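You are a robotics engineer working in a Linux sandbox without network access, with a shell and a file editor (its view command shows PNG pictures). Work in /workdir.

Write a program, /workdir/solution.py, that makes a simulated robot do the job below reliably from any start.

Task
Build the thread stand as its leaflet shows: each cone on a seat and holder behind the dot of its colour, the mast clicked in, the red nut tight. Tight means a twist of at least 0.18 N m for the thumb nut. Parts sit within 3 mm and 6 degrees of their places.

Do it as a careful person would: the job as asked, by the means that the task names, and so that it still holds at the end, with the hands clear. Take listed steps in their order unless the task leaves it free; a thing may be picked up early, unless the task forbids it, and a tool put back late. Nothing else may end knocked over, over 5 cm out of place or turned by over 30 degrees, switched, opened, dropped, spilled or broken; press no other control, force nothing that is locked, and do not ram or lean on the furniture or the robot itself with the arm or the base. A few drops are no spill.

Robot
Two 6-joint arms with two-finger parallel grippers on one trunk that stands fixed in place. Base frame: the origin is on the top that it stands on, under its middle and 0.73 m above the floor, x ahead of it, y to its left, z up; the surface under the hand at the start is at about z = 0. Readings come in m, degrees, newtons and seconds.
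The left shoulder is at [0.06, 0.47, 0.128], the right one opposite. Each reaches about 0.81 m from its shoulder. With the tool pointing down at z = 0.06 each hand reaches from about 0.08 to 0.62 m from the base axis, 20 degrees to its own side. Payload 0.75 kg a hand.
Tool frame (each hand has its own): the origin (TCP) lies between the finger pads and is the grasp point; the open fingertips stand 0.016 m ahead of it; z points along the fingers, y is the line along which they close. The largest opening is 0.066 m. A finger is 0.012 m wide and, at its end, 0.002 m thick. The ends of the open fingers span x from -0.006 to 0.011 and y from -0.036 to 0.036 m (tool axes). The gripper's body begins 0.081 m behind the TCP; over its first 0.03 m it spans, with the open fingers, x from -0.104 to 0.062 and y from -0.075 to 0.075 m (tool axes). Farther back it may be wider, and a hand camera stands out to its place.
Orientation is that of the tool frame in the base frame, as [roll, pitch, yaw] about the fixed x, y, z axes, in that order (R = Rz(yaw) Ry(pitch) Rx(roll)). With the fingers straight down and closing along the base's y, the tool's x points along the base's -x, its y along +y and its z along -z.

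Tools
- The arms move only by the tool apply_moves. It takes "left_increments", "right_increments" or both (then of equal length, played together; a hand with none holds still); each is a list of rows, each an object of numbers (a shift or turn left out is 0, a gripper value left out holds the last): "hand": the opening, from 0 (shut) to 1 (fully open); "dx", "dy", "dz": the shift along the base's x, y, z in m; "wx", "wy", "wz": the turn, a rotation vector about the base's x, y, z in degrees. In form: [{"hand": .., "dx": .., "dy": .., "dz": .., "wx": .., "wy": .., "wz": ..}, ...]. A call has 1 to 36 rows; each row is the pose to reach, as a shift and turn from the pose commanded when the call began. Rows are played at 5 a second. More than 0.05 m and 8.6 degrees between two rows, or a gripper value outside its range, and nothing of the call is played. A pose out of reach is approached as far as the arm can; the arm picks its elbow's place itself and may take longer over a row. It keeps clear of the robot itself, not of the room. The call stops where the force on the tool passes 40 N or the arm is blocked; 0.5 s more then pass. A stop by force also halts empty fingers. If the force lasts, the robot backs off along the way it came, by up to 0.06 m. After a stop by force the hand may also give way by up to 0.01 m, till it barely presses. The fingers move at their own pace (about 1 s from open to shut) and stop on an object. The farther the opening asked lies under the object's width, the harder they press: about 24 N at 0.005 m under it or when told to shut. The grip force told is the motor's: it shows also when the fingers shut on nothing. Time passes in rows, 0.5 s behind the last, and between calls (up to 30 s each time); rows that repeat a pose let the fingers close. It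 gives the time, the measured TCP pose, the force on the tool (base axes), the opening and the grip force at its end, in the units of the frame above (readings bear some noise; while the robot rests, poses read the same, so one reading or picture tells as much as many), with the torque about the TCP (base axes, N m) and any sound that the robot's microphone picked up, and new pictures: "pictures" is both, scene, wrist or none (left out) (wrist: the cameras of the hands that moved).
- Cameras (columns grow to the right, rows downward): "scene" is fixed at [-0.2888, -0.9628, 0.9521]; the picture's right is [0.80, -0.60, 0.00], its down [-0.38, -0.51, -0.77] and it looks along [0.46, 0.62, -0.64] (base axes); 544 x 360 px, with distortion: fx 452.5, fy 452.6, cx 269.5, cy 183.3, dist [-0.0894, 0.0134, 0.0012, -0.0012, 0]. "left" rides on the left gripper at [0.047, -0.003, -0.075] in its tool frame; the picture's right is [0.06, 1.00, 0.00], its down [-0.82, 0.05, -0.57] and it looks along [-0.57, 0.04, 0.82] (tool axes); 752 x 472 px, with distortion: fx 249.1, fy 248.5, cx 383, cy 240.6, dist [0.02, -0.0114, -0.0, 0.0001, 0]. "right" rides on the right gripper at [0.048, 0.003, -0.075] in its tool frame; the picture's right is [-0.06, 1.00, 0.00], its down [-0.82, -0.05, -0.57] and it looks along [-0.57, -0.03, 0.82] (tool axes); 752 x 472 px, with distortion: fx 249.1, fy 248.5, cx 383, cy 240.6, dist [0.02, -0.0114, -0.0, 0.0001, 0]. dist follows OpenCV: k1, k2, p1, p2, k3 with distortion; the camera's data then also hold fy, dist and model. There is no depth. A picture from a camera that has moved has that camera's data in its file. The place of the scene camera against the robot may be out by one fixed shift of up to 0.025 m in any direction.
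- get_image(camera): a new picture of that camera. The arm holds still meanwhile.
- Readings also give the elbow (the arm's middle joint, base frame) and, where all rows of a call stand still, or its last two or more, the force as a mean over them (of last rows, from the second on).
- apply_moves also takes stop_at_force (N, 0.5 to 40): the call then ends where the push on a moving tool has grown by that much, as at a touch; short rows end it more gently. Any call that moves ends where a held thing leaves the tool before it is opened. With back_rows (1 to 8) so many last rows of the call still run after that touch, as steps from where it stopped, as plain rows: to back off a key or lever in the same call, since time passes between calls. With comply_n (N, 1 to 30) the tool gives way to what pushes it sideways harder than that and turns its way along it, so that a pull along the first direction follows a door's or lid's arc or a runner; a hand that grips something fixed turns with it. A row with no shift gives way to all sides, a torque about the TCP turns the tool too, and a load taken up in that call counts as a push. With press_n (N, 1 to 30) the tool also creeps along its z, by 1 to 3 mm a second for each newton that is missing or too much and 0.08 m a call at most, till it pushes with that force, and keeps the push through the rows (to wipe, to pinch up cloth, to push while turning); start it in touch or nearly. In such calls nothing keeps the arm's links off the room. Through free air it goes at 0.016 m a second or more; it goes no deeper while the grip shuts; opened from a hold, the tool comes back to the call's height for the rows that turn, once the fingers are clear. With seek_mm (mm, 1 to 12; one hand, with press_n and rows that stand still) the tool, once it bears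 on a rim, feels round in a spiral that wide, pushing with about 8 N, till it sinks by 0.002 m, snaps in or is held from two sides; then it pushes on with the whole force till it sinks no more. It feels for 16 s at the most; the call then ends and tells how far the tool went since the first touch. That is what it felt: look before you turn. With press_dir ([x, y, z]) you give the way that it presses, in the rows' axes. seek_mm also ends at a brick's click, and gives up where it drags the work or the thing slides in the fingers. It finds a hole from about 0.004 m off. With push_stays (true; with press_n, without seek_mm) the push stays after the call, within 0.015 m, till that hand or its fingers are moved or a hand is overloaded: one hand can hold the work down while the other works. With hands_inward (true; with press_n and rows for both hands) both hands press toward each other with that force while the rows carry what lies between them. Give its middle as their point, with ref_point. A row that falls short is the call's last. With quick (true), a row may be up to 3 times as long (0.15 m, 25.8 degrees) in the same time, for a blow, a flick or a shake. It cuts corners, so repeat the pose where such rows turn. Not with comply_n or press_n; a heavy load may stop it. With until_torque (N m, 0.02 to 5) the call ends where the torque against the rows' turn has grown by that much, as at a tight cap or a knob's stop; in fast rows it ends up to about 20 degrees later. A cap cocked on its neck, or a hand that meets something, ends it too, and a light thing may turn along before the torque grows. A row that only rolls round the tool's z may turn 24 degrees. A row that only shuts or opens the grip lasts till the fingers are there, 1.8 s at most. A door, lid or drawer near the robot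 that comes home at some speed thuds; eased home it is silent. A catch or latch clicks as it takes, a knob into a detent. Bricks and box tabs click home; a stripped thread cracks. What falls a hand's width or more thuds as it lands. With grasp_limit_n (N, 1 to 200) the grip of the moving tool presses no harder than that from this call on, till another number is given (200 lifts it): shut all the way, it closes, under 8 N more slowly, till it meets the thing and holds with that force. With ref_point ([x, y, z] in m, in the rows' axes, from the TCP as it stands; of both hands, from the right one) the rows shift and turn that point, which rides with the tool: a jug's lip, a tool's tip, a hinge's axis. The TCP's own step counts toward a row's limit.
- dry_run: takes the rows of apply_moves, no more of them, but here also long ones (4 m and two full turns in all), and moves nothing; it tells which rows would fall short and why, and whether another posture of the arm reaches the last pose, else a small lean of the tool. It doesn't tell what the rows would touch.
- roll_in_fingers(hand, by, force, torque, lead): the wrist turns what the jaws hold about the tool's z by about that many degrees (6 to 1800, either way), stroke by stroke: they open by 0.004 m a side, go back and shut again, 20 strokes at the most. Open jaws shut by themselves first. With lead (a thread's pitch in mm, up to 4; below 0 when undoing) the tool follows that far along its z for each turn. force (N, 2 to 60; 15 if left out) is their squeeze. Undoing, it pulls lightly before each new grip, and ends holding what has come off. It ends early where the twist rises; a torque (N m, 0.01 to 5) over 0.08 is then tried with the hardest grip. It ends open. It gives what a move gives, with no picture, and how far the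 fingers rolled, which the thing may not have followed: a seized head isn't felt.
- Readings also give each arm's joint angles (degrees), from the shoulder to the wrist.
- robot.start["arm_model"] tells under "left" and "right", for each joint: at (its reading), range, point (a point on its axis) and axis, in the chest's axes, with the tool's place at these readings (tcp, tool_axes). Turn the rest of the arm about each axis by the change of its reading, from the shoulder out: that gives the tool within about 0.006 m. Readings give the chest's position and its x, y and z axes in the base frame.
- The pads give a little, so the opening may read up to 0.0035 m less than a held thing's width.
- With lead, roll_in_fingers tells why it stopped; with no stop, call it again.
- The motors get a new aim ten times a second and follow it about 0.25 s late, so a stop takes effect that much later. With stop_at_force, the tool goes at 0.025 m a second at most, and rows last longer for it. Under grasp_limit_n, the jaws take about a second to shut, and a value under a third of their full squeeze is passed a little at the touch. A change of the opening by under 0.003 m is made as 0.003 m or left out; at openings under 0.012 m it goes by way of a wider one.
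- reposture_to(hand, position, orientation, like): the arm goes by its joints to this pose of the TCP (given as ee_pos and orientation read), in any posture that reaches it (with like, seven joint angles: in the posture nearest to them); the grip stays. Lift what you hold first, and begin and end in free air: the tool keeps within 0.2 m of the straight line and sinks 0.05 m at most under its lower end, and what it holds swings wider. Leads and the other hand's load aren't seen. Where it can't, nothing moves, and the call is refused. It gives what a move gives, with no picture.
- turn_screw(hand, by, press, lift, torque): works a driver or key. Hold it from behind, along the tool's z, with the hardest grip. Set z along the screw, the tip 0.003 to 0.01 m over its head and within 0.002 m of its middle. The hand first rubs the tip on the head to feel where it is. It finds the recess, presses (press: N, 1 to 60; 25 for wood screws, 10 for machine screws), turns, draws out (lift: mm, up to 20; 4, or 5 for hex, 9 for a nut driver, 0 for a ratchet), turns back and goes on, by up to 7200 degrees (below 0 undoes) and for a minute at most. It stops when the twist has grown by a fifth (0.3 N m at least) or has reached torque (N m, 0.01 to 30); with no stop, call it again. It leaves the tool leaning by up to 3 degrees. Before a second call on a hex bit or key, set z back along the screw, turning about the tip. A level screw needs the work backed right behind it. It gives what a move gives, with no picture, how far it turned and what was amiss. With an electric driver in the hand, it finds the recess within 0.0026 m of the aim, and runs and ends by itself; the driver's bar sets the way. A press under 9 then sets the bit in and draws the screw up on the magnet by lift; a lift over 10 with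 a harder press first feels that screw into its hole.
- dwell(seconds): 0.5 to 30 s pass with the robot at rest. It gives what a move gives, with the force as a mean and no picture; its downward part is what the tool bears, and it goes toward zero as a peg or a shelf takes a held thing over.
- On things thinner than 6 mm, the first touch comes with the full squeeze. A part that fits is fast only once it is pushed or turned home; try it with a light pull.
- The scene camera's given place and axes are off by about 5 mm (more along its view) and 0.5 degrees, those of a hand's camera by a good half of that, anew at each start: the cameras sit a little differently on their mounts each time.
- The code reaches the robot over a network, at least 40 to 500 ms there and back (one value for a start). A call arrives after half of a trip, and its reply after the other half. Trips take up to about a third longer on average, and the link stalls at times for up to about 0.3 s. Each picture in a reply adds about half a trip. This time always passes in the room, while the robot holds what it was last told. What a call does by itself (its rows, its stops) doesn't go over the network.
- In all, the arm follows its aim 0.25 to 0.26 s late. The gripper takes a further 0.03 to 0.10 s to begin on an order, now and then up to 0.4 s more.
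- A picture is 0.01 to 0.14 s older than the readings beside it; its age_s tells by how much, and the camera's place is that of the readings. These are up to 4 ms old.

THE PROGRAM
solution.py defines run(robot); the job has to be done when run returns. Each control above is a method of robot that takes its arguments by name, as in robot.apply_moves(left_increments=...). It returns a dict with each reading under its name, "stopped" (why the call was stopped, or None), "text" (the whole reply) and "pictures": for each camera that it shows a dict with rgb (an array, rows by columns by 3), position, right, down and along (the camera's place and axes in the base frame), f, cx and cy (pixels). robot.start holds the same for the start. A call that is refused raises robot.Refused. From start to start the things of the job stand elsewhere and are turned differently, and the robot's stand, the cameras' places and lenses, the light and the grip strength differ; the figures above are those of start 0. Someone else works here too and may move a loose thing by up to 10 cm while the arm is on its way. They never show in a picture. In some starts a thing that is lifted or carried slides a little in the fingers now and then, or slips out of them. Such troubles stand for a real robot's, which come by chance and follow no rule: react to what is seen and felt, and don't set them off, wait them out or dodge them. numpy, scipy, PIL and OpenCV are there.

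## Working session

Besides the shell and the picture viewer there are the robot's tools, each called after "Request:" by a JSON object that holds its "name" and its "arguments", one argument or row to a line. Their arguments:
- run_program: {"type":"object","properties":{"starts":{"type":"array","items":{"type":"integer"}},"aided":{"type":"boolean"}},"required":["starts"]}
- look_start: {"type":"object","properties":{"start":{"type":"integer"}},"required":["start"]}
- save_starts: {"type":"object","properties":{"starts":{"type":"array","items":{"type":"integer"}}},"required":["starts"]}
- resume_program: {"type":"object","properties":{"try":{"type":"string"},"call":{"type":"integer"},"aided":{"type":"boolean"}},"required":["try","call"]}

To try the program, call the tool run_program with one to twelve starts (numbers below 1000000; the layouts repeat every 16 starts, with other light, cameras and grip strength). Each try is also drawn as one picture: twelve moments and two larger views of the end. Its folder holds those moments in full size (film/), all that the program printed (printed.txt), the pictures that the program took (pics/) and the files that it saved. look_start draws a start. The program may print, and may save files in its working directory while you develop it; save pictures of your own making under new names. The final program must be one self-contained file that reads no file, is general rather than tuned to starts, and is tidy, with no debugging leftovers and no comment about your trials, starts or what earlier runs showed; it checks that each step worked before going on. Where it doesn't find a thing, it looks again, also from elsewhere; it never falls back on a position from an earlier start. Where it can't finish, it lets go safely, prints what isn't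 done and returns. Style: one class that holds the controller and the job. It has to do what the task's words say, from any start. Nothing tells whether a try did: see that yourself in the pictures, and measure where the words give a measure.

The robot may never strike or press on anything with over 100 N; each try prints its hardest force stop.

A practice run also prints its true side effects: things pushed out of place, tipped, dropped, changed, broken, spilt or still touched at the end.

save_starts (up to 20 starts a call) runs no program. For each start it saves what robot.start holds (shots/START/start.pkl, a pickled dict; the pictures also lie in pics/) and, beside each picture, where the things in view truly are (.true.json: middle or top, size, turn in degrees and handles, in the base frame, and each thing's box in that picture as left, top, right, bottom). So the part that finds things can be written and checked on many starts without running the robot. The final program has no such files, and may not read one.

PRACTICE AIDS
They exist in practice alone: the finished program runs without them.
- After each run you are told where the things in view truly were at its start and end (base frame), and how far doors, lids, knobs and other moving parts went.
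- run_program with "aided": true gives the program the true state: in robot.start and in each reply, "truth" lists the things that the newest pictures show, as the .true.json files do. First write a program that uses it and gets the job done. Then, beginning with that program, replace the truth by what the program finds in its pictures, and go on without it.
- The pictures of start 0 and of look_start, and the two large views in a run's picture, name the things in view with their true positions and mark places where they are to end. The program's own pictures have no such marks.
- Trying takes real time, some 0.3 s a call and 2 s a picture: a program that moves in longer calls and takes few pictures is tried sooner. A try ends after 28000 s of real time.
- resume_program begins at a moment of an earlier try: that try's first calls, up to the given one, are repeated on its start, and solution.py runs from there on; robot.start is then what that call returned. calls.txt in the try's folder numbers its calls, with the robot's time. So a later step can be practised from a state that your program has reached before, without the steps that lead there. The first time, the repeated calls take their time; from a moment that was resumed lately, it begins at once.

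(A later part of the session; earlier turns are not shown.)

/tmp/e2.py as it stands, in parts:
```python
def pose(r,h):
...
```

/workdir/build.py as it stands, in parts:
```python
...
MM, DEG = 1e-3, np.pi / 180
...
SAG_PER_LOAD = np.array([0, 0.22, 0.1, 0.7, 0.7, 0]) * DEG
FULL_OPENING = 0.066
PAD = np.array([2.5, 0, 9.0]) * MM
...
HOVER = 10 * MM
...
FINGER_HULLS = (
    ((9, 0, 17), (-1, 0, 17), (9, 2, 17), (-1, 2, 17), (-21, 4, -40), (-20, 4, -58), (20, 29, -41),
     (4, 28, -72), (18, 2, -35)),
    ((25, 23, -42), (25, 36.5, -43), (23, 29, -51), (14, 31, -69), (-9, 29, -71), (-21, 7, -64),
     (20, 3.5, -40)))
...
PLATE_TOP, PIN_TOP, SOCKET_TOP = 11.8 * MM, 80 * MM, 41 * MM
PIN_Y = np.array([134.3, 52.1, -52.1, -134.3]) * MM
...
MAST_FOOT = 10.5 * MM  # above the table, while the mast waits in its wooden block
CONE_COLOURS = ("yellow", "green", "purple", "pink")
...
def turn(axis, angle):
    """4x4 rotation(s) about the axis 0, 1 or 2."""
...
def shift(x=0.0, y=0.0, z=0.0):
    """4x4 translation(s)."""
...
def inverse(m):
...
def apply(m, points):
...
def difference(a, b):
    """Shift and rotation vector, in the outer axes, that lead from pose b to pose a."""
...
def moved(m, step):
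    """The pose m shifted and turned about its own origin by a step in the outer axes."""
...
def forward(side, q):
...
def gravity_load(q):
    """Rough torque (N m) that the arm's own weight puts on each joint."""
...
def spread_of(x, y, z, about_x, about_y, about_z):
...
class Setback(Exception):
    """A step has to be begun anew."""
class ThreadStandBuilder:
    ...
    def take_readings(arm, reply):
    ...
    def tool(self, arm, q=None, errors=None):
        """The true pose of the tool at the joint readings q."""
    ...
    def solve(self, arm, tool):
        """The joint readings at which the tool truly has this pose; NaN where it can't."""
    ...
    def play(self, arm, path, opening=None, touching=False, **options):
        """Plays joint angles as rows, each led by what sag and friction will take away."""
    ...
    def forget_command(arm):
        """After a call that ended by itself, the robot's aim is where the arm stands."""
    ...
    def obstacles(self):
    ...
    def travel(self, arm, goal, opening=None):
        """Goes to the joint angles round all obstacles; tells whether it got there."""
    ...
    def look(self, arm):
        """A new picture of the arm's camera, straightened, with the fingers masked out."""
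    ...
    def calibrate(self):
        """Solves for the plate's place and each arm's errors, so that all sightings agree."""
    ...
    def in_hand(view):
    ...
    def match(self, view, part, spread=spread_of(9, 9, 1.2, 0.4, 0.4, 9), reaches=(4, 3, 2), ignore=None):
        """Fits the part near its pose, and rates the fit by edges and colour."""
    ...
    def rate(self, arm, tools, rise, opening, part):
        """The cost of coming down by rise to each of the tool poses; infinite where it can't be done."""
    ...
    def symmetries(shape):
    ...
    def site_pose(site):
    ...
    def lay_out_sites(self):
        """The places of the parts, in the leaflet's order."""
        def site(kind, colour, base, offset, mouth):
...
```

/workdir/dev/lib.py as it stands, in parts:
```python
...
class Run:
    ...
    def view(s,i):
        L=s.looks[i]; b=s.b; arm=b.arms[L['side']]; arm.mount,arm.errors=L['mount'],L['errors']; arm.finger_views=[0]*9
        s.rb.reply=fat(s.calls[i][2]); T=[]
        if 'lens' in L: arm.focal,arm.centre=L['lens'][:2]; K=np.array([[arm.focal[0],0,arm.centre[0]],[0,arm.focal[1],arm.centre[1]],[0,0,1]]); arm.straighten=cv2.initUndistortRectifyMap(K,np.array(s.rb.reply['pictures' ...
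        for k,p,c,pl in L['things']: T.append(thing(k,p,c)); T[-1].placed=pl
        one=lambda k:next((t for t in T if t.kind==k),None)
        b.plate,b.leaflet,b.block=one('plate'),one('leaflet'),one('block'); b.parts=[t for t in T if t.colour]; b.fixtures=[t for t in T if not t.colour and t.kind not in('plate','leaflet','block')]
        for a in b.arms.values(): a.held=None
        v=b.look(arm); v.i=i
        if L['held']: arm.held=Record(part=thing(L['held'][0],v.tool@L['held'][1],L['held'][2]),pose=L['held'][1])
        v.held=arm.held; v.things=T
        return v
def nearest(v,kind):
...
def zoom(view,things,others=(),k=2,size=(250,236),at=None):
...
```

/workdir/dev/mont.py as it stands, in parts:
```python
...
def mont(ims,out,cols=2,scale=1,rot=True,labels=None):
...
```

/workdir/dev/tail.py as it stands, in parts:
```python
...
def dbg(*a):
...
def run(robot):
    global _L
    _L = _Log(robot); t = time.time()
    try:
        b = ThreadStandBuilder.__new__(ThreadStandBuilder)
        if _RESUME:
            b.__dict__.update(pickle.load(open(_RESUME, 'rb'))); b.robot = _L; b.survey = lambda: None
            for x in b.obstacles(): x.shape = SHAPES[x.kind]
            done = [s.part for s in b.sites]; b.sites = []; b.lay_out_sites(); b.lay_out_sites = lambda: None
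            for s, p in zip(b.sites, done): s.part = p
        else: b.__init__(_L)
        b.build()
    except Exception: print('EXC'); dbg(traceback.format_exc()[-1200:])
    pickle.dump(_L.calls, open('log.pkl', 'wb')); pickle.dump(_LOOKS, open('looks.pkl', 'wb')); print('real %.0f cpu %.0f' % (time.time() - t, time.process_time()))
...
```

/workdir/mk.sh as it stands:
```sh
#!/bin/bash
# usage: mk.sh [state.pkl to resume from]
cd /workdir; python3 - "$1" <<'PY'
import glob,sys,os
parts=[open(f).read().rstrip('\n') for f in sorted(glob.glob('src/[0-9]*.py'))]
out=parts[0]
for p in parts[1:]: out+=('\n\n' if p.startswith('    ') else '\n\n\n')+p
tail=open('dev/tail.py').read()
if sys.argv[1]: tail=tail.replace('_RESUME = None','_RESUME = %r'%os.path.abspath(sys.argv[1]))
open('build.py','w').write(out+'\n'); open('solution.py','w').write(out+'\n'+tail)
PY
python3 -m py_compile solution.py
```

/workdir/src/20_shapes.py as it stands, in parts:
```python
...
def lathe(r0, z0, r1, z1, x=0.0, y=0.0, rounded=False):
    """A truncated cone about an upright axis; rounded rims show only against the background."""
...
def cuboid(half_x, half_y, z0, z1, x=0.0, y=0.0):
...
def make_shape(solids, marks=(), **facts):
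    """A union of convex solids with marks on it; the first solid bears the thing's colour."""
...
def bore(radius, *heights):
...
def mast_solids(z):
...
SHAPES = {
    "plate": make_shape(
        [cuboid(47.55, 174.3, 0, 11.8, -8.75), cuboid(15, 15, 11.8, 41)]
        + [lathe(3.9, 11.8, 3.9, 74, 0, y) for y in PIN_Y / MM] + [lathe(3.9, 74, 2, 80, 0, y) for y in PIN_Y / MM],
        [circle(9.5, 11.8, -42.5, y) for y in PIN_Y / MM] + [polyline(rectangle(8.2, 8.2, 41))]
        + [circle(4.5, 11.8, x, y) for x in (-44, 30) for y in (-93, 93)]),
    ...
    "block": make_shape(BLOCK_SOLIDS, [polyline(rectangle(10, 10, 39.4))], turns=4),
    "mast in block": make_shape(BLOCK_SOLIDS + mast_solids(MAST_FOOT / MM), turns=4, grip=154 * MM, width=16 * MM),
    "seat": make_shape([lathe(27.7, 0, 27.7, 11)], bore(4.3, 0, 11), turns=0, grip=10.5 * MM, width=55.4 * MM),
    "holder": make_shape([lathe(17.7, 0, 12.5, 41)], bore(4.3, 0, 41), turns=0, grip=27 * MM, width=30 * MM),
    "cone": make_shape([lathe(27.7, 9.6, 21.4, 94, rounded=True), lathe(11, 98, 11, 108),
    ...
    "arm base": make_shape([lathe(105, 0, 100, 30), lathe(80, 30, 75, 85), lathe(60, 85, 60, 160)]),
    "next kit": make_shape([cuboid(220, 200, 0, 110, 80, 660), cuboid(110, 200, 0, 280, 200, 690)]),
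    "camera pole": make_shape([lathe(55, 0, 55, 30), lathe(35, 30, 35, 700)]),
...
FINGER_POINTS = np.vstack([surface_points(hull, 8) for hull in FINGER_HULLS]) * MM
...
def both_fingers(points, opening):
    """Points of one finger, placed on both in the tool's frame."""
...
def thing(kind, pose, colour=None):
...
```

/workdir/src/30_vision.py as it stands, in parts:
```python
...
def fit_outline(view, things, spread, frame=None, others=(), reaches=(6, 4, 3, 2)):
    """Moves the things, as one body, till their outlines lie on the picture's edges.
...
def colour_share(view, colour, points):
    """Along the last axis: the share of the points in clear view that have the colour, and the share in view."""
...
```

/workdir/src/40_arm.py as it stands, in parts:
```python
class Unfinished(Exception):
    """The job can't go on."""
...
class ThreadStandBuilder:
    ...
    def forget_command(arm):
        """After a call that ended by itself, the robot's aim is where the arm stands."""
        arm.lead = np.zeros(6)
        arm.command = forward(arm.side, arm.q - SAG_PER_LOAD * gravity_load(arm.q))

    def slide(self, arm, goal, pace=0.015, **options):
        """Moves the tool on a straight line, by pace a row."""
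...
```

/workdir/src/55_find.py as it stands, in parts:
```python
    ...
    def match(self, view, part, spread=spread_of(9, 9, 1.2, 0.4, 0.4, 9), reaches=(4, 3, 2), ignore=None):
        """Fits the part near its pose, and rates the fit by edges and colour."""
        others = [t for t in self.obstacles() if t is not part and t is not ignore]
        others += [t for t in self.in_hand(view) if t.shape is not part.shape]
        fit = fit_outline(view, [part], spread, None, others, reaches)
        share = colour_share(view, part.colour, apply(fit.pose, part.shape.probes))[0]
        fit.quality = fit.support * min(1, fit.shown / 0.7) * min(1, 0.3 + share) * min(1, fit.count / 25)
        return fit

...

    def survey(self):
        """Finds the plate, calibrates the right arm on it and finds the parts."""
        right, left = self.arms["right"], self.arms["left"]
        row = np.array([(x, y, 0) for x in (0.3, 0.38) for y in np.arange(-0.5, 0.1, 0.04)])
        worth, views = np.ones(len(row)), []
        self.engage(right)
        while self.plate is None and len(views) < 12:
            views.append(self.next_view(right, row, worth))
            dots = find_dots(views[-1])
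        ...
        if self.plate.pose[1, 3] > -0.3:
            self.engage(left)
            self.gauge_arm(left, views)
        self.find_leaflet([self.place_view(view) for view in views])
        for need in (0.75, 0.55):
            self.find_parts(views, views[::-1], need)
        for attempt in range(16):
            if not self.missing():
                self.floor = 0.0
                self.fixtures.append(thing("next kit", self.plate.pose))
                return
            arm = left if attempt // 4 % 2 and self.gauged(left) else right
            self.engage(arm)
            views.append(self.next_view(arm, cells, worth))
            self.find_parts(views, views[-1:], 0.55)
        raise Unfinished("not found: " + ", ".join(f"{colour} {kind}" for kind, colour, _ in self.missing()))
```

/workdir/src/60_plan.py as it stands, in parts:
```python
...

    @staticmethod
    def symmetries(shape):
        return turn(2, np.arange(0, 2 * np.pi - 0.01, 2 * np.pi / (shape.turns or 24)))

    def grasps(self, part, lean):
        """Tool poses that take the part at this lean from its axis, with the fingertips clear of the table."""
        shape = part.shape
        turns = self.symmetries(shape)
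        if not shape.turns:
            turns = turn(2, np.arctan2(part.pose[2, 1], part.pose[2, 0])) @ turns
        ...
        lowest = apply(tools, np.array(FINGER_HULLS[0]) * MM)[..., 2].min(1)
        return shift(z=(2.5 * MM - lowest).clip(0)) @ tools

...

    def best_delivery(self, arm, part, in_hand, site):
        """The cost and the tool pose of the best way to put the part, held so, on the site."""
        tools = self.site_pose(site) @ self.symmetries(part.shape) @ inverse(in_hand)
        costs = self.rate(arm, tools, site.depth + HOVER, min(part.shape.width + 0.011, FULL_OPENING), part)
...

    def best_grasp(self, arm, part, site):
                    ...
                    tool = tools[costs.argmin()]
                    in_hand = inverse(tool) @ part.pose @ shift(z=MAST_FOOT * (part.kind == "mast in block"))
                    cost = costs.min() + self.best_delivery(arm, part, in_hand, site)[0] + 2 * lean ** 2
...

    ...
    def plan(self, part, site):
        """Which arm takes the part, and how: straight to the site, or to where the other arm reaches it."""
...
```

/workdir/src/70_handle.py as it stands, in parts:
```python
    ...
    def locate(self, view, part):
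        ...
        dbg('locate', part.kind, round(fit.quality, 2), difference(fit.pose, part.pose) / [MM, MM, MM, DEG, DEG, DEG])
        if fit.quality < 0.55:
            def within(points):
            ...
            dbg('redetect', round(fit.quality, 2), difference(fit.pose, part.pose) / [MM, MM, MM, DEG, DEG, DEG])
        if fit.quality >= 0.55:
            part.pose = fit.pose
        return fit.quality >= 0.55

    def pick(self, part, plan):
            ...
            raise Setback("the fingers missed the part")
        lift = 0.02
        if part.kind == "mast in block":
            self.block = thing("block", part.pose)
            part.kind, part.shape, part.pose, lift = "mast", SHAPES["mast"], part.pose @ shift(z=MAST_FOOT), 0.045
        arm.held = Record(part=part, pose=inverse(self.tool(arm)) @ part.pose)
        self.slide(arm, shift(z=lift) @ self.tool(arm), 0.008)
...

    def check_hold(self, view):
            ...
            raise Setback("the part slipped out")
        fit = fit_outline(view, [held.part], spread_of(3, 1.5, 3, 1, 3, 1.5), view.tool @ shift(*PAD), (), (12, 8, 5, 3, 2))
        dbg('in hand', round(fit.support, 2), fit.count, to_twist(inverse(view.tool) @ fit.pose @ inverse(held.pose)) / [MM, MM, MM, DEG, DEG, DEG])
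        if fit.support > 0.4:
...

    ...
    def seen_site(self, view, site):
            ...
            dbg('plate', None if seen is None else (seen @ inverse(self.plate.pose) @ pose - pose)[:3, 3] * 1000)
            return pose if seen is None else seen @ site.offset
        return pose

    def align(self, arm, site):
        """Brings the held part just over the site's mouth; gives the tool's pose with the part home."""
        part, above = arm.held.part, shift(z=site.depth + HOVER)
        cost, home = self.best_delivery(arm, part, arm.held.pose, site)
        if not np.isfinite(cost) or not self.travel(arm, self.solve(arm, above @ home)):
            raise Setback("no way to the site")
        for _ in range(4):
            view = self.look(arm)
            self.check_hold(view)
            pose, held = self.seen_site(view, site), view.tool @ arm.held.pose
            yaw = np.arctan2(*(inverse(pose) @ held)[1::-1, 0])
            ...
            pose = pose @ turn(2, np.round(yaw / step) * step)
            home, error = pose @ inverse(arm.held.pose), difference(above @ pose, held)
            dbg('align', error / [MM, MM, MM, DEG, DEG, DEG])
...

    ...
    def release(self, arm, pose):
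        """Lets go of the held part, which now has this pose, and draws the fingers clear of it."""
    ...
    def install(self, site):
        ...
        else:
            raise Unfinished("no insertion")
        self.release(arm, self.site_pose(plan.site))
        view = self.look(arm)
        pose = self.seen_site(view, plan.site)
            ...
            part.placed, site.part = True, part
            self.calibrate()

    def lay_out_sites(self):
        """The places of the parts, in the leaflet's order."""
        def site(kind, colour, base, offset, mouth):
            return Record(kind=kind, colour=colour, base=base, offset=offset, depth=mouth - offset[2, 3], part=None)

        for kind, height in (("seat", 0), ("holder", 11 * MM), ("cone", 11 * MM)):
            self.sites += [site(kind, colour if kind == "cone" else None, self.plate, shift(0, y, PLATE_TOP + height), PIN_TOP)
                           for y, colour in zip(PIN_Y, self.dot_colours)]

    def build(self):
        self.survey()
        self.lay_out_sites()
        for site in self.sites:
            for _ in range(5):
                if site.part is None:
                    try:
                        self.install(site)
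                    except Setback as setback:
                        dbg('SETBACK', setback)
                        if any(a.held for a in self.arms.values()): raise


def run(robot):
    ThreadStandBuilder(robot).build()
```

View /tmp/a.png

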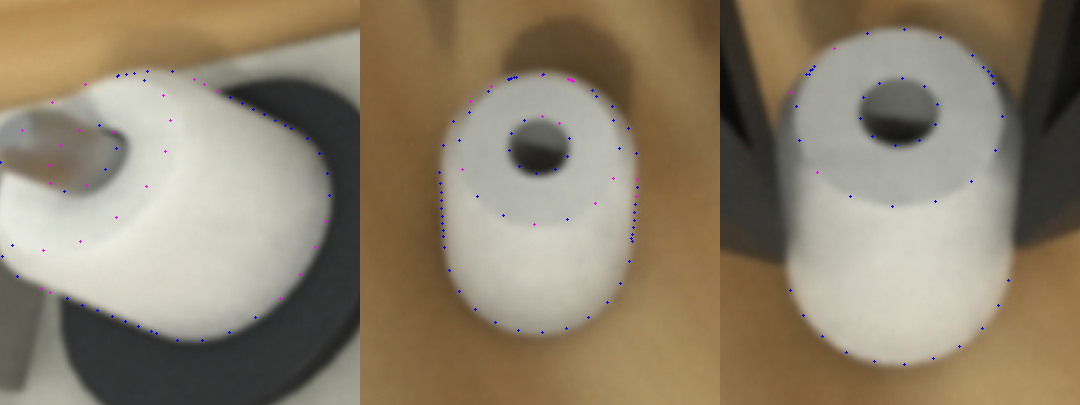

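```bash
cd /workdir; python3 - <<'E'
s=open('src/20_shapes.py').read()
s=s.replace('''make_shape([lathe(27.7, 0, 27.7, 11)], bore''','''make_shape([lathe(27.6, 0.8, 27.7, 11, rounded=True)], bore''')
s=s.replace('''make_shape([lathe(17.7, 0, 12.5, 41)], bore(4.3, 0, 41), turns''','''make_shape([lathe(17.4, 0.8, 14.7, 34.4, rounded=True), lathe(14.7, 34.4, 11.3, 41, rounded=True)],
                         bore(4.3, 0, 41) + bore(11.3, 41), turns''')
s=s.replace('''cuboid(110, 200, 0, 280, 200, 690)]),''','''cuboid(110, 200, 0, 280, 200, 690),
                            cuboid(220, 200, 0, 110, 80, -690), cuboid(110, 200, 0, 280, 200, -720)]),''').replace('"next kit"','"other kits"')
open('src/20_shapes.py','w').write(s)
s=open('src/55_find.py').read().replace('"next kit"','"other kits"');open('src/55_find.py','w').write(s)
E
./mk.sh; cd dev; cat > t1.py <<'E'
from lib import *
R=Run('011_start0'); v=R.view(111); b=R.b; arm=v.arm; b.floor=0
E
sed -i 's/"next kit"/"other kits"/' t1.py; sed -i "s/for k,p,c,pl in L\['things'\]: T.append(thing(k,p,c))/for k,p,c,pl in L['things']: T.append(thing(k.replace('next kit','other kits'),p,c))/" lib.py
cat >> t1.py <<'E'
B.dbg=print
b.dot_colours=CONE_COLOURS; b.lay_out_sites(); site=b.sites[3]; part=arm.held.part
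tools=b.site_pose(site) @ b.symmetries(part.shape) @ inverse(arm.held.pose)
print(arm.side,arm.held.pose, b.rate(arm, tools, site.depth + HOVER, FULL_OPENING, part))
print(apply(tools[0],both_fingers(FINGER_POINTS,.066))[:,2].min())
E
python3 t1.py
```

```text
right [[-0.86 -0.48 -0.16  0.  ]
 [-0.49  0.87  0.    0.  ]
 [ 0.14  0.08 -0.99  0.02]
 [ 0.    0.    0.    1.  ]] [inf inf inf inf inf inf inf inf inf inf inf inf inf inf inf inf inf inf inf inf inf inf inf inf]
0.012795374765495665
```

```bash
cd /workdir; python3 - <<'E'
s=open('src/60_plan.py').read()
s=s.replace("return shift(z=(2.5 * MM - lowest).clip(0)) @ tools","return shift(z=(3.2 * MM - lowest).clip(0)) @ tools")
s=s.replace('''    def best_delivery(self, arm, part, in_hand, site):''','''    @staticmethod
    def delivering(pose, in_hand):
        """The tool's pose with the part at this pose, or higher if the fingertips reach below the part."""
        lowest = apply(inverse(in_hand), np.array(FINGER_HULLS[0]) * MM)[:, 2].min()
        return shift(z=max(1.8 * MM - lowest, 0)) @ pose @ inverse(in_hand)

    def best_delivery(self, arm, part, in_hand, site):''')
s=s.replace("tools = self.site_pose(site) @ self.symmetries(part.shape) @ inverse(in_hand)","tools = self.delivering(self.site_pose(site) @ self.symmetries(part.shape), in_hand)")
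open('src/60_plan.py','w').write(s)
s=open('src/70_handle.py').read()
s=s.replace("""        fit = fit_outline(view, [held.part], spread_of(3, 1.5, 3, 1, 3, 1.5), view.tool @ shift(*PAD), (), (12, 8, 5, 3, 2))
""","""        pads = view.tool @ shift(*PAD)
        fit = fit_outline(view, [held.part], spread_of(0.8, 1, 0.8, 0.5, 0.7, 0.7), pads, (), (5, 4, 3, 2))
        if fit.support < 0.6:
            wide = fit_outline(view, [held.part], spread_of(3, 1.5, 3, 1, 3, 1.5), pads, (), (14, 9, 6, 4, 3, 2))
            dbg('wide', round(fit.support, 2), round(wide.support, 2))
            fit = wide if wide.support > fit.support + 0.1 else fit
""")
s=s.replace("""            return pose if seen is None else seen @ site.offset
        return pose
""","""            return pose if seen is None else seen @ site.offset
        return pose

    def sight_mast(self, view):
        top = [site.part for site in self.sites[12:] if site.part]
        others = [t for t in self.obstacles() if not any(t is p for p in top)] + self.in_hand(view)
        fit = fit_outline(view, top, spread_of(3, 3, 2, 0.5, 0.5, 1), top[0].pose @ shift(z=0.19), others, (10, 7, 5, 3, 2))
        dbg('mast', round(fit.support, 2), fit.count, difference(fit.pose @ shift(z=0.2), top[0].pose @ shift(z=0.2)) / [MM, MM, MM, DEG, DEG, DEG])
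        if fit.support > 0.45:
            change = fit.pose @ inverse(top[0].pose)
            for part in top:
                part.pose = change @ part.pose
""")
s=s.replace("""        if not np.isfinite(cost) or not self.travel(arm, self.solve(arm, above @ home)):
            raise Setback("no way to the site")
""","""        if not np.isfinite(cost):
            raise Setback("no way to the site")
        if site.base and site.base.kind == "mast":
            aside = moved(above @ home, np.r_[home[:2, :2] @ (-0.028, 0.025 * (part.kind == "bar")), 0, 0, 0, 0])
            if self.travel(arm, self.solve(arm, aside)):
                self.sight_mast(self.look(arm))
                home = self.best_delivery(arm, part, arm.held.pose, site)[1]
        if not self.travel(arm, self.solve(arm, above @ home)):
            raise Setback("no way to the site")
""")
s=s.replace("home, error = pose @ inverse(arm.held.pose), difference","home, error = self.delivering(pose, arm.held.pose), difference")
s=s.replace("""        self.release(arm, self.site_pose(plan.site))
""","""        if plan.site.kind == "mast":
            self.click(arm)
        if plan.site.kind == "nut":
            self.tighten(arm)
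        self.release(arm, self.site_pose(plan.site))
""")
s=s.replace("""            self.calibrate()

""","""            self.calibrate()
            if site.kind == "mast":
                self.sight_mast(view)

    def click(self, arm):
        for force in (12, 25):
            r = self.play(arm, [arm.q] * 8, press_n=force, press_dir=[0, 0, -1])
            dbg('press', apply(self.tool(arm), arm.held.pose[:3, 3]) * 1000, r['text'])
        self.look(arm)

    def tighten(self, arm):
        for _ in range(3):
            r = self.robot.roll_in_fingers(hand=arm.side, by=720, lead=1.25, torque=0.3)
            self.take_readings(arm, r)
            self.forget_command(arm)
            dbg('roll', apply(self.tool(arm), arm.held.pose[:3, 3]) * 1000, r['text'], [t for t in r['truth'] if 'nut' in t['name']])
            self.look(arm)

""")
s=s.replace("""                           for y, colour in zip(PIN_Y, self.dot_colours)]
""","""                           for y, colour in zip(PIN_Y, self.dot_colours)]
        mast, = (part for part in self.parts if part.kind.startswith("mast"))
        self.sites += [site("mast", None, self.plate, shift(z=PLATE_TOP + 3 * MM), SOCKET_TOP),
                       site("bar", None, mast, shift(z=164.5 * MM) @ turn(2, np.pi / 2), 201 * MM),
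                       site("collar", None, mast, shift(z=176.5 * MM), 201 * MM),
                       site("nut", None, mast, shift(z=198 * MM), 201 * MM)]
""")
open('src/70_handle.py','w').write(s)
E
ls runs/011_start3/*.pkl; ./mk.sh runs/011_start3/state_227.pkl
```

```text
runs/011_start3/log.pkl
runs/011_start3/looks.pkl
runs/011_start3/state_102.pkl
runs/011_start3/state_120.pkl
runs/011_start3/state_139.pkl
runs/011_start3/state_156.pkl
runs/011_start3/state_17.pkl
runs/011_start3/state_173.pkl
runs/011_start3/state_191.pkl
runs/011_start3/state_208.pkl
runs/011_start3/state_225.pkl
runs/011_start3/state_43.pkl
runs/011_start3/state_66.pkl
runs/011_start3/state_85.pkl
```

```bash
cd /workdir; ./mk.sh runs/011_start3/state_225.pkl
```

```text
(no output)
```

Request:
{"name": "resume_program", "arguments": {
  "try": "011_start3",
  "call": 225,
  "aided": true
}}

```text
start 3: the program ran to its end; ended at 364 s after 0 calls; force stops 0; side effects: none; picture: runs/012_start3/film.png
truly, at the start (base frame, m): cone seat middle [0.329, -0.142, 0.006], turned -97.0 degrees; cone holder middle [0.265, -0.068, 0.021], turned -107.0 degrees; overlock thread cone middle [0.276, -0.716, 0.054], turned -92.0 degrees; cone seat middle [0.345, -0.026, 0.006], turned -80.0 degrees; cone holder middle [0.202, -0.179, 0.021], turned -84.0 degrees; overlock thread cone middle [0.546, -0.609, 0.054], turned -123.0 degrees; cone seat middle [0.425, -0.146, 0.006], turned -117.0 degrees; cone holder middle [0.292, -0.359, 0.021], turned -92.0 degrees; overlock thread cone middle [0.282, -0.576, 0.054], turned -88.0 degrees; cone seat middle [0.442, -0.058, 0.006], turned -92.0 degrees; cone holder middle [0.232, -0.25, 0.021], turned -179.0 degrees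; overlock thread cone middle [0.416, -0.666, 0.054], turned -119.0 degrees; thread guide bar middle [0.104, -0.218, 0.006], turned -72.0 degrees; brass collar middle [0.287, -0.46, 0.005], turned -136.0 degrees; square mast middle [0.188, -0.591, 0.111], turned -69.0 degrees; thumb nut middle [0.238, -0.409, 0.008], turned -87.0 degrees
truly, at the end (base frame, m): cone seat middle [0.41, -0.432, 0.018], turned 143.0 degrees; overlock thread cone middle [0.41, -0.246, 0.077], turned -2.0 degrees; cone seat middle [0.41, -0.246, 0.018], turned -66.0 degrees; overlock thread cone middle [0.411, -0.326, 0.077], turned -79.0 degrees; cone seat middle [0.41, -0.513, 0.018], turned 139.0 degrees; cone holder middle [0.41, -0.514, 0.044], turned -120.0 degrees; overlock thread cone middle [0.41, -0.432, 0.077], turned -58.0 degrees; cone seat middle [0.41, -0.327, 0.018], turned -49.0 degrees; cone holder middle [0.411, -0.432, 0.044], turned -179.0 degrees; overlock thread cone middle [0.416, -0.666, 0.054], turned -119.0 degrees; thread guide bar middle [0.104, -0.218, 0.006], turned -72.0 degrees; brass collar middle [0.287, -0.46, 0.005], turned -136.0 degrees; square mast middle [0.188, -0.591, 0.111], turned -69.0 degrees; thumb nut middle [0.238, -0.409, 0.008], turned -87.0 degrees; thread stand leaflet middle [0.615, -0.306, 0.133], turned -91.0 degrees; mast block middle [0.188, -0.591, 0.02], turned -69.0 degrees
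EXC
real 0 cpu 1
```

```bash
cd /workdir; cat runs/012_start3/dbg.txt | tail -5
```

```text
  File "solution.py", line 1321, in run
    for x in b.obstacles(): x.shape = SHAPES[x.kind]
                                      ~~~~~~^^^^^^^^
KeyError: 'next kit'
```

```bash
cd /workdir; sed -i "s/x.shape = SHAPES\[x.kind\]/x.kind = x.kind.replace('next kit', 'other kits'); x.shape = SHAPES[x.kind]/" dev/tail.py; ./mk.sh runs/011_start3/state_225.pkl
```

```text
(no output)
```

Request:
{"name": "resume_program", "arguments": {
  "try": "011_start3",
  "call": 225,
  "aided": true
}}

```text
start 3: the program ran to its end; ended at 453 s after 63 calls; force stops 5, the hardest at 43 N; side effects: ts mast is still touched; ts guide is still touched; picture: runs/013_start3/film.png
truly, at the start (base frame, m): cone seat middle [0.329, -0.142, 0.006], turned -97.0 degrees; cone holder middle [0.265, -0.068, 0.021], turned -107.0 degrees; overlock thread cone middle [0.276, -0.716, 0.054], turned -92.0 degrees; cone seat middle [0.345, -0.026, 0.006], turned -80.0 degrees; cone holder middle [0.202, -0.179, 0.021], turned -84.0 degrees; overlock thread cone middle [0.546, -0.609, 0.054], turned -123.0 degrees; cone seat middle [0.425, -0.146, 0.006], turned -117.0 degrees; cone holder middle [0.292, -0.359, 0.021], turned -92.0 degrees; overlock thread cone middle [0.282, -0.576, 0.054], turned -88.0 degrees; cone seat middle [0.442, -0.058, 0.006], turned -92.0 degrees; cone holder middle [0.232, -0.25, 0.021], turned -179.0 degrees; overlock thread cone middle [0.416, -0.666, 0.054], turned -119.0 degrees; thread guide bar middle [0.104, -0.218, 0.006], turned -72.0 degrees; brass collar middle [0.287, -0.46, 0.005], turned -136.0 degrees; square mast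 middle [0.188, -0.591, 0.111], turned -69.0 degrees; thumb nut middle [0.238, -0.409, 0.008], turned -87.0 degrees
truly, at the end (base frame, m): cone seat middle [0.41, -0.432, 0.018], turned 143.0 degrees; overlock thread cone middle [0.41, -0.246, 0.077], turned -2.0 degrees; cone seat middle [0.41, -0.246, 0.018], turned -66.0 degrees; overlock thread cone middle [0.411, -0.326, 0.077], turned -79.0 degrees; cone seat middle [0.41, -0.513, 0.018], turned 139.0 degrees; overlock thread cone middle [0.41, -0.432, 0.077], turned -58.0 degrees; cone seat middle [0.41, -0.327, 0.018], turned -49.0 degrees; overlock thread cone middle [0.41, -0.514, 0.077], turned -75.0 degrees; thread guide bar middle [0.188, -0.591, 0.212], turned 112.0 degrees; brass collar middle [0.287, -0.46, 0.005], turned -136.0 degrees; square mast middle [0.182, -0.595, 0.111], turned -69.0 degrees; thumb nut middle [0.238, -0.409, 0.008], turned -87.0 degrees; mast block middle [0.187, -0.591, 0.02], turned -69.0 degrees; return spring middle [0.26, 0.275, 0.013], turned -90.0 degrees; palm knob middle [0.26, 0.205, 0.013], turned -90.0 degrees; press lever middle [0.325, 0.16, 0.015], turned -90.0 degrees
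EXC
real 59 cpu 6
```

```bash
cd /workdir; grep -A200 "PLAN mast" runs/013_start3/dbg.txt | cut -c1-420
```

```text
[19 392s] PLAN mast in block [ 181.69 -593.3 ] right 0 0.02 mast
[21 396s] locate mast in block 0.57 [-0.78  1.95 -1.81  0.75  0.32  0.1 ]
[23 398s] locate mast in block 0.52 [ 1.03  1.81 -0.55  0.65 -0.35  4.6 ]
[23 398s] redetect 0.55 [ 0.95 -2.47  2.56 -0.94 -0.34 -0.03]
[23 398s] SETBACK the part is not where it was
[23 398s] PLAN mast in block [ 180.91 -591.36] right 0 0.02 mast
[25 401s] locate mast in block 0.5 [-0.2   0.35 -2.18  0.25  0.16  1.27]
[25 401s] redetect 0.5 [ 0.97 -2.64  2.43 -0.99 -0.31  0.43]
[25 401s] SETBACK the part is not where it was
[25 401s] PLAN mast in block [ 180.91 -591.36] right 0 0.02 mast
[27 403s] locate mast in block 0.53 [-0.19  0.42 -0.54  0.18  0.11  0.76]
[27 403s] redetect 0.54 [ 0.83 -2.32  2.54 -0.88 -0.25  0.39]
[27 403s] SETBACK the part is not where it was
[27 403s] PLAN mast in block [ 180.91 -591.36] right 0 0.02 mast
[29 405s] locate mast in block 0.55 [-0.11  0.22 -0.98  0.11  0.08  0.13]
[29 405s] redetect 0.54 [ 0.89 -2.45  2.35 -0.95 -0.31  0.26]
[29 405s] SETBACK the part is not where it was
[29 405s] PLAN mast in block [ 180.91 -591.36] right 0 0.02 mast
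[31 407s] locate mast in block 0.52 [ 0.2   0.92 -0.29  0.33  0.03  2.36]
[31 407s] redetect 0.51 [ 1.23 -2.21  2.63 -0.82 -0.32  0.31]
[31 407s] SETBACK the part is not where it was
[31 407s] PLAN bar [ 101.52 -219.25] right 0 2.99 bar
[33 414s] locate bar 0.98 [ 1.29 -0.14 -0.84 -0.34 -0.11 -0.06]
[35 417s] locate bar 0.98 [ 0.04 -0.07 -0.19  0.06  0.02  0.04]
[38 420s] at grasp [-0.18  3.16  2.48  0.63 -0.13 -0.18]
[39 422s] width 21.4 [-0.08  3.66  2.97  0.76 -0.19 -0.19]
[41 424s] in hand 0.92 91 [-0.42 -1.14 -0.17  0.02 -0.18  0.14]
[44 434s] in hand 0.89 91 [-0.08  0.01  0.02 -0.04 -0.    0.03]
[44 434s] align [-0.06  0.33  1.53 -0.38 -0.51 -0.32]
[47 437s] mouth [-0.47 -0.4   4.57 -1.13 -0.81 -0.02]
[48 438s] STOP apply_moves stopped in row 3 (right hand): the force on the tool passed its limit at 43 N (the readings are from after the stop); the commanded pose is now the measured one
[48 438s] lowered [ 0.52 -1.89 22.43 -1.45 -1.07 -0.01] [-0.5, -1.9, 6.5]
[51 441s] in hand 0.89 91 [-0.02 -0.02  0.01 -0.06 -0.01  0.  ]
[51 441s] align [ 0.22 -1.11 -0.55 -0.18  0.08 -0.02]
[54 444s] STOP apply_moves stopped in row 2 (right hand): the force on the tool passed its limit at 40 N (the readings are from after the stop); the commanded pose is now the measured one
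[54 444s] mouth [ 0.43 -1.26  5.18 -1.11 -0.65  0.07]
[55 445s] STOP apply_moves stopped in row 5 (right hand): the force on the tool passed its limit at 40 N (the readings are from after the stop); the commanded pose is now the measured one
[55 445s] lowered [ 2.21 -4.7  22.36 -2.06 -1.41  0.22] [-0.8, -0.7, 5.6]
[58 448s] in hand 0.88 91 [ 0.01 -0.    0.03 -0.06 -0.02  0.01]
[58 448s] align [-0.33 -0.53 -1.04  0.1   0.49  0.08]
[60 450s] STOP apply_moves stopped in row 2 (right hand): the force on the tool passed its limit at 40 N (the readings are from after the stop); the commanded pose is now the measured one
[61 451s] mouth [ 0.03 -1.43  4.67 -0.87 -0.5  -0.15]
[62 452s] STOP apply_moves stopped in row 4 (right hand): the force on the tool passed its limit at 43 N (the readings are from after the stop); the commanded pose is now the measured one
[62 452s] lowered [ 1.62 -3.34 22.31 -1.56 -0.92 -0.02] [-1.2, 0.5, 5.0]
[63 453s] Traceback (most recent call last):
  File "solution.py", line 1325, in run
    b.build()
    ~~~~~~~^^
  File "solution.py", line 1287, in build
    self.install(site)
    ~~~~~~~~~~~~^^^^^^
  File "solution.py", line 1339, in _install
    pickle.dump({k: v for k, v in s.__dict__.items() if k != 'robot' and not callable(v)}, open('state_%d.pkl' % (len(_L.calls) - 1), 'wb')); return _inst(s, site)
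                                                                                                                                                     ~~~~~^^^^^^^^^
  File "solution.py", line 1236, in install
    raise Unfinished("no insertion")
<run_path>.Unfinished: no insertion
```

```bash
cd /workdir/dev; cat > t1.py <<'E'
from lib import *
R=Run('013_start3'); ims=[]
for i in (21,23):
    v=R.view(i); t=nearest(v,'mast in block')
    f=R.b.match(v,t,spread_of(8,8,3,.6,.6,6),(14,9,6,4,3,2)); t.pose=f.pose; print(f.quality,f.support,f.shown,f.count)
    ims.append(zoom(v,[t],k=4,size=(170,190),at=(0,0,.13)))
mont(ims,'/tmp/a.png',cols=2)
E
python3 t1.py
```

```text
0.573394495412844 0.573394495412844 1.0 218
0.5163934426229508 0.5163934426229508 1.0 244
```

View /tmp/a.png

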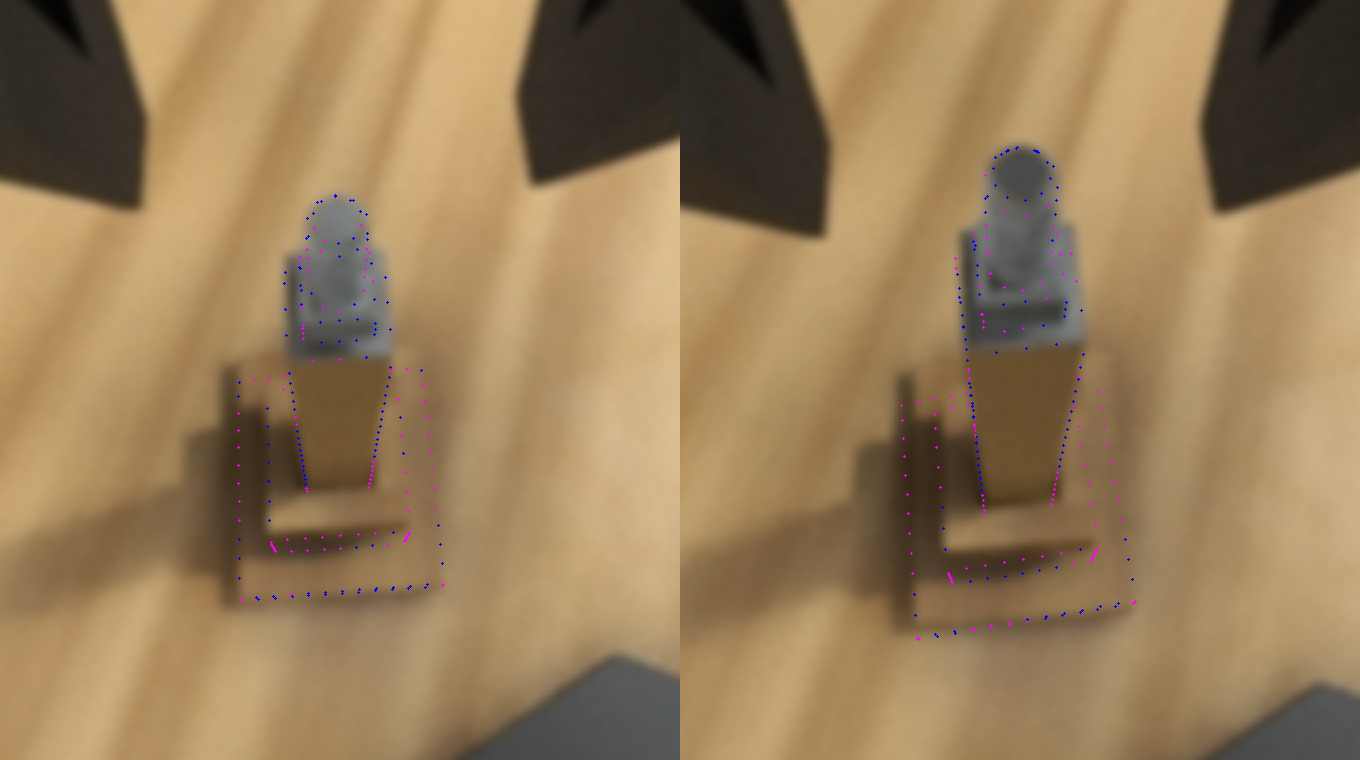

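```bash
cd /workdir; python3 - <<'E'
s=open('src/55_find.py').read()
s=s.replace("""        share = colour_share(view, part.colour, apply(fit.pose, part.shape.probes))[0]
""","""        share = colour_share(view, part.colour, apply(fit.pose, part.shape.probes))[0] if part.colour else 1
""")
s=s.replace("""                self.floor = 0.0
""","""                self.floor = 0.0
                self.split_mast()
""")
s=s.replace("""    def survey(self):""","""    def split_mast(self):
        mast, = (part for part in self.parts if part.kind == "mast in block")
        self.block = thing("block", mast.pose)
        vars(mast).update(vars(thing("mast", mast.pose @ shift(z=MAST_FOOT))))

    def survey(self):""")
open('src/55_find.py','w').write(s)
s=open('src/60_plan.py').read()
s=s.replace(""" @ shift(z=MAST_FOOT * (part.kind == "mast in block"))""","")
open('src/60_plan.py','w').write(s)
s=open('src/20_shapes.py').read()
s=s.replace('''mast_solids(MAST_FOOT / MM), turns=4, grip=154 * MM, width=16 * MM),''','''mast_solids(MAST_FOOT / MM), turns=4),''')
open('src/20_shapes.py','w').write(s)
s=open('src/70_handle.py').read()
s=s.replace("""        lift = 0.02
        if part.kind == "mast in block":
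            self.block = thing("block", part.pose)
            part.kind, part.shape, part.pose, lift = "mast", SHAPES["mast"], part.pose @ shift(z=MAST_FOOT), 0.045
""","""        lift = 0.045 if part.kind == "mast" else 0.02
""")
s=s.replace("if fit.quality < 0.55:","if fit.quality < 0.45 and part.colour:").replace("if fit.quality >= 0.55:","if fit.quality >= 0.45:").replace("return fit.quality >= 0.55","return fit.quality >= 0.45")
s=s.replace("""                        if any(a.held for a in self.arms.values()): raise
""","""                        if any(a.held for a in self.arms.values()): raise
            if site.part is None:
                raise Unfinished(site.kind)
""")
open('src/70_handle.py','w').write(s)
s=open('src/40_arm.py').read()
s=s.replace("""        arm.command = forward(arm.side, arm.q - SAG_PER_LOAD * gravity_load(arm.q))

    def slide""","""        arm.command = forward(arm.side, arm.q)

    def slide""")
open('src/40_arm.py','w').write(s)
t=open('dev/tail.py').read()
t=t.replace("            done = [","            if not b.block: b.split_mast()\n            done = [")
open('dev/tail.py','w').write(t)
t=open('dev/lib.py').read()
t=t.replace("b.parts=[t for t in T if t.colour]; b.fixtures=[t for t in T if not t.colour and t.kind not in('plate','leaflet','block')]","b.parts=[t for t in T if t.colour or t.kind=='mast']; b.fixtures=[t for t in T if not t.colour and t.kind not in('plate','leaflet','block','mast')]")
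open('dev/lib.py','w').write(t)
E
ls runs/013_start3/state*; ./mk.sh runs/013_start3/state_19.pkl; sed -n '17,21p' runs/013_start3/calls.txt; wc -l runs/013_start3/calls.txt
```

```text
runs/013_start3/state_0.pkl
runs/013_start3/state_19.pkl
runs/013_start3/state_23.pkl
runs/013_start3/state_25.pkl
runs/013_start3/state_27.pkl
runs/013_start3/state_29.pkl
runs/013_start3/state_31.pkl
17 35.0 s apply_moves
18 45.4 s apply_moves
19 46.1 s apply_moves
20 47.6 s apply_moves
21 48.4 s apply_moves
288 runs/013_start3/calls.txt
```

Request:
{"name": "resume_program", "arguments": {
  "try": "013_start3",
  "call": 244,
  "aided": true
}}

```text
start 3: the program ran to its end; ended at 548 s after 84 calls; force stops 0; side effects: none; picture: runs/014_start3/film.png
truly, at the start (base frame, m): cone seat middle [0.329, -0.142, 0.006], turned -97.0 degrees; cone holder middle [0.265, -0.068, 0.021], turned -107.0 degrees; overlock thread cone middle [0.276, -0.716, 0.054], turned -92.0 degrees; cone seat middle [0.345, -0.026, 0.006], turned -80.0 degrees; cone holder middle [0.202, -0.179, 0.021], turned -84.0 degrees; overlock thread cone middle [0.546, -0.609, 0.054], turned -123.0 degrees; cone seat middle [0.425, -0.146, 0.006], turned -117.0 degrees; cone holder middle [0.292, -0.359, 0.021], turned -92.0 degrees; overlock thread cone middle [0.282, -0.576, 0.054], turned -88.0 degrees; cone seat middle [0.442, -0.058, 0.006], turned -92.0 degrees; cone holder middle [0.232, -0.25, 0.021], turned -179.0 degrees; overlock thread cone middle [0.416, -0.666, 0.054], turned -119.0 degrees; thread guide bar middle [0.104, -0.218, 0.006], turned -72.0 degrees; brass collar middle [0.287, -0.46, 0.005], turned -136.0 degrees; square mast middle [0.188, -0.591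, 0.111], turned -69.0 degrees; thumb nut middle [0.238, -0.409, 0.008], turned -87.0 degrees
truly, at the end (base frame, m): cone seat middle [0.41, -0.432, 0.018], turned 143.0 degrees; overlock thread cone middle [0.41, -0.246, 0.077], turned -2.0 degrees; cone seat middle [0.41, -0.246, 0.018], turned -66.0 degrees; cone holder middle [0.411, -0.328, 0.044], turned -84.0 degrees; overlock thread cone middle [0.411, -0.326, 0.077], turned -79.0 degrees; cone seat middle [0.41, -0.513, 0.018], turned 139.0 degrees; overlock thread cone middle [0.41, -0.432, 0.077], turned -58.0 degrees; cone seat middle [0.41, -0.327, 0.018], turned -49.0 degrees; overlock thread cone middle [0.41, -0.514, 0.077], turned -75.0 degrees; thread guide bar middle [0.41, -0.38, 0.183], turned -90.0 degrees; brass collar middle [0.41, -0.38, 0.194], turned -106.0 degrees; square mast middle [0.41, -0.38, 0.113], turned 0.0 degrees; thumb nut middle [0.395, -0.658, 0.008], turned 51.0 degrees; thread stand leaflet middle [0.615, -0.306, 0.133], turned -91.0 degrees; return spring middle [0.26, 0.275, 0.013], turned -90.0 degrees; palm knob middle [0.26, 0.205, 0.013], turned -90.0 degrees
real 93 cpu 7
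```

```bash
cd /workdir; cat runs/014_start3/dbg.txt | cut -c1-330 | head -90
```

```text
[0 392s] PLAN mast [ 181.72 -593.36] right 0 0.02 mast
[2 396s] locate mast 0.63 [ 0.13 -0.15 -1.11  0.16  0.08 -0.6 ]
[4 398s] locate mast 0.72 [-0.15 -0.15  0.18 -0.05  0.03  0.24]
[5 401s] at grasp [ 0.2  -1.06  0.14  0.04  0.4   0.14]
[6 402s] width 15.4 [ 0.41 -0.97 -0.54  0.27  0.61  0.14]
[8 405s] in hand 0.73 106 [ 0.1  -0.15 -0.44 -0.13 -0.05 -0.1 ]
[10 412s] in hand 0.6 108 [ 0.63  0.19 -0.53  0.44 -0.3  -0.02]
[10 412s] plate [ 0.13 -0.17 -0.33]
[10 412s] align [ 0.98  0.13  2.03  0.4  -0.27 -0.29]
[11 413s] mouth [-0.31 -0.33 -0.21  0.01  0.19 -0.07]
[12 415s] lowered [-0.1  -0.36  0.84  0.14 -0.   -0.05] [0.8, -0.4, 5.2]
[13 416s] lowered [-0.29 -0.4   0.82  0.15  0.    0.02] [0.6, 0.3, 4.0]
[14 418s] press [ 409.76 -384.38   13.38] time_s: 418.3
left_ee_pos: [0.2158, 0.3325, 0.2999]
left_orientation: [-179.7, -0.1, 180.0]
left_contact_force: [0.3, 0.0, -0.3]
left_mean force: [0.02, -0.16, -0.02]
left_moment: [0.03, 0.0, 0.01]
left_width: 0.0659
left_grip_force: 0.0
left_joint angles: [41.1, -26.8, 0.0, 102.0, 0.4, 104.8, 41.1]
left_elbow: [-0.0021, 0.524, 0.4227]
right_ee_pos: [0.4138, -0.3777, 0.1636]
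right_orientation: [177.6, 1.1, -178.2]
right_contact_force: [4.6, 2.3, 15.6]
right_mean force: [3.68, 1.3, 16.27]
right_moment: [-0.26, 0.28, -0.02]
right_width: 0.0154
right_grip_force: 32.5
right_joint angles: [13.5, 1.4, 0.0, 100.8, 2.2, 76.3, 11.1]
right_elbow: [0.1249, -0.454, 0.4259]
right joints allow a turn about the tool's z of: [160.0, -180.0]
chest position: [-0.0001, 0.0001, 0.128]
chest axes: [[1.0, 0.0, 0.0002], [0.0, 1.0, -0.0002], [-0.0002, 0.0002, 1.0]]
heard: snap
[15 420s] press [ 415.35 -383.39   11.26] time_s: 420.4
left_ee_pos: [0.2158, 0.3325, 0.2999]
left_orientation: [-179.7, -0.1, 180.0]
left_contact_force: [0.0, 0.3, 0.0]
left_mean force: [-0.04, -0.21, -0.06]
left_moment: [0.03, -0.03, 0.03]
left_width: 0.0659
left_grip_force: 0.1
left_joint angles: [41.1, -26.8, 0.0, 102.0, 0.4, 104.8, 41.1]
left_elbow: [-0.0021, 0.524, 0.4227]
right_ee_pos: [0.4139, -0.3778, 0.1616]
right_orientation: [177.3, 3.2, -178.3]
right_contact_force: [0.1, 0.3, 29.3]
right_mean force: [1.43, 0.24, 26.75]
right_moment: [-0.24, 0.6, -0.01]
right_width: 0.0154
right_grip_force: 32.7
right_joint angles: [13.5, 0.2, 0.0, 102.7, 2.1, 73.5, 11.2]
right_elbow: [0.119, -0.4559, 0.4281]
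right joints allow a turn about the tool's z of: [160.0, -180.0]
chest position: [-0.0001, 0.0001, 0.128]
chest axes: [[1.0, 0.0, 0.0004], [0.0, 1.0, -0.0003], [-0.0004, 0.0003, 1.0]]
[19 426s] plate [ 0.11  0.07 -0.59]
[19 426s] placed 0.58 [-3.84 -1.62 -1.24 -0.4   1.31 -1.62]
[19 426s] mast 0.6 116 [-0.89  0.28  0.37 -0.43  0.66 -0.44]
[19 426s] PLAN bar [ 101.51 -219.24] right 0 3.25 bar
[21 432s] locate bar 0.98 [ 1.42 -0.5  -0.75 -0.29 -0.09 -0.02]
[23 434s] locate bar 0.96 [-0.11  0.31 -0.38  0.06 -0.   -0.05]
[25 436s] at grasp [-0.14 -0.5  -0.81  0.01  0.12  0.18]
[26 438s] width 21.4 [-0.15 -0.51 -1.22 -0.03  0.22  0.19]
[28 440s] in hand 0.9 100 [-0.03  0.21 -0.12  0.   -0.18  0.03]
[30 445s] mast 0.54 90 [ 0.64 -0.83 -2.3   0.52 -0.1   0.27]
[32 448s] in hand 0.9 100 [-0.05  0.09  0.12 -0.03 -0.01  0.02]
[32 448s] align [ 0.65 -0.32  0.17 -0.02 -0.32 -0.  ]
[33 449s] mouth [ 0.06  0.41 -0.24  0.14 -0.18 -0.05]
[34 451s] lowered [-0.39 -0.76  0.52 -0.17  0.   -0.05] [0.4, -0.4, 4.6]
[35 453s] lowered [ 0.06 -0.21  1.58 -0.06 -0.09 -0.01] [1.5, 0.3, 5.8]
[38 456s] placed 0.94 [ 0.43 -0.14  0.34  0.05  0.3   0.03]
[38 456s] PLAN collar [ 282.79 -463.5 ] right 10 4.38 collar
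[40 463s] locate collar 0.9 [-0.55 -0.09  1.28 -0.18 -0.11  0.  ]
[42 465s] locate collar 0.77 [-0.23  0.25  0.52 -0.14 -0.13  0.03]
[44 467s] at grasp [-0.19  0.22 -0.28 -0.1  -0.01 -0.03]
[45 468s] width 20.2 [-0.37  0.3  -0.46 -0.19  0.03 -0.05]
[47 470s] wide 0.58 0.79
[47 470s] in hand 0.79 24 [-0.3  -0.17  1.96 -0.16 -2.23  0.05]
[49 477s] mast 0.79 249 [ 0.7   0.37  0.07 -0.09  0.56  0.04]
[51 479s] in hand 0.62 24 [ 0.18 -0.03  0.1  -0.05 -0.23  0.01]
[51 479s] align [ 0.7  -0.67  1.3   0.03 -0.37 -0.  ]
[54 482s] mouth [-0.25 -0.19 -1.34  0.1  -0.02 -0.02]
[55 484s] lowered [ 0.   -0.34  0.19 -0.11  0.17  0.05] [0.8, 0.1, 5.8]
[56 485s] lowered [-0.07 -0.3   0.68 -0.11  0.17  0.11] [0.8, 0.2, 4.9]
[59 489s] placed 0.78 [-0.77 -0.46  1.63 -0.11  0.16  0.  ]
[59 489s] PLAN nut [ 233.79 -411.15] right 0 1.72 nut
[61 493s] locate nut 0.87 [ 0.68 -0.87  0.75  0.1  -0.21 -0.02]
[63 495s] locate nut 0.82 [ 0.4   0.29 -0.59  0.18 -0.23  0.01]
```

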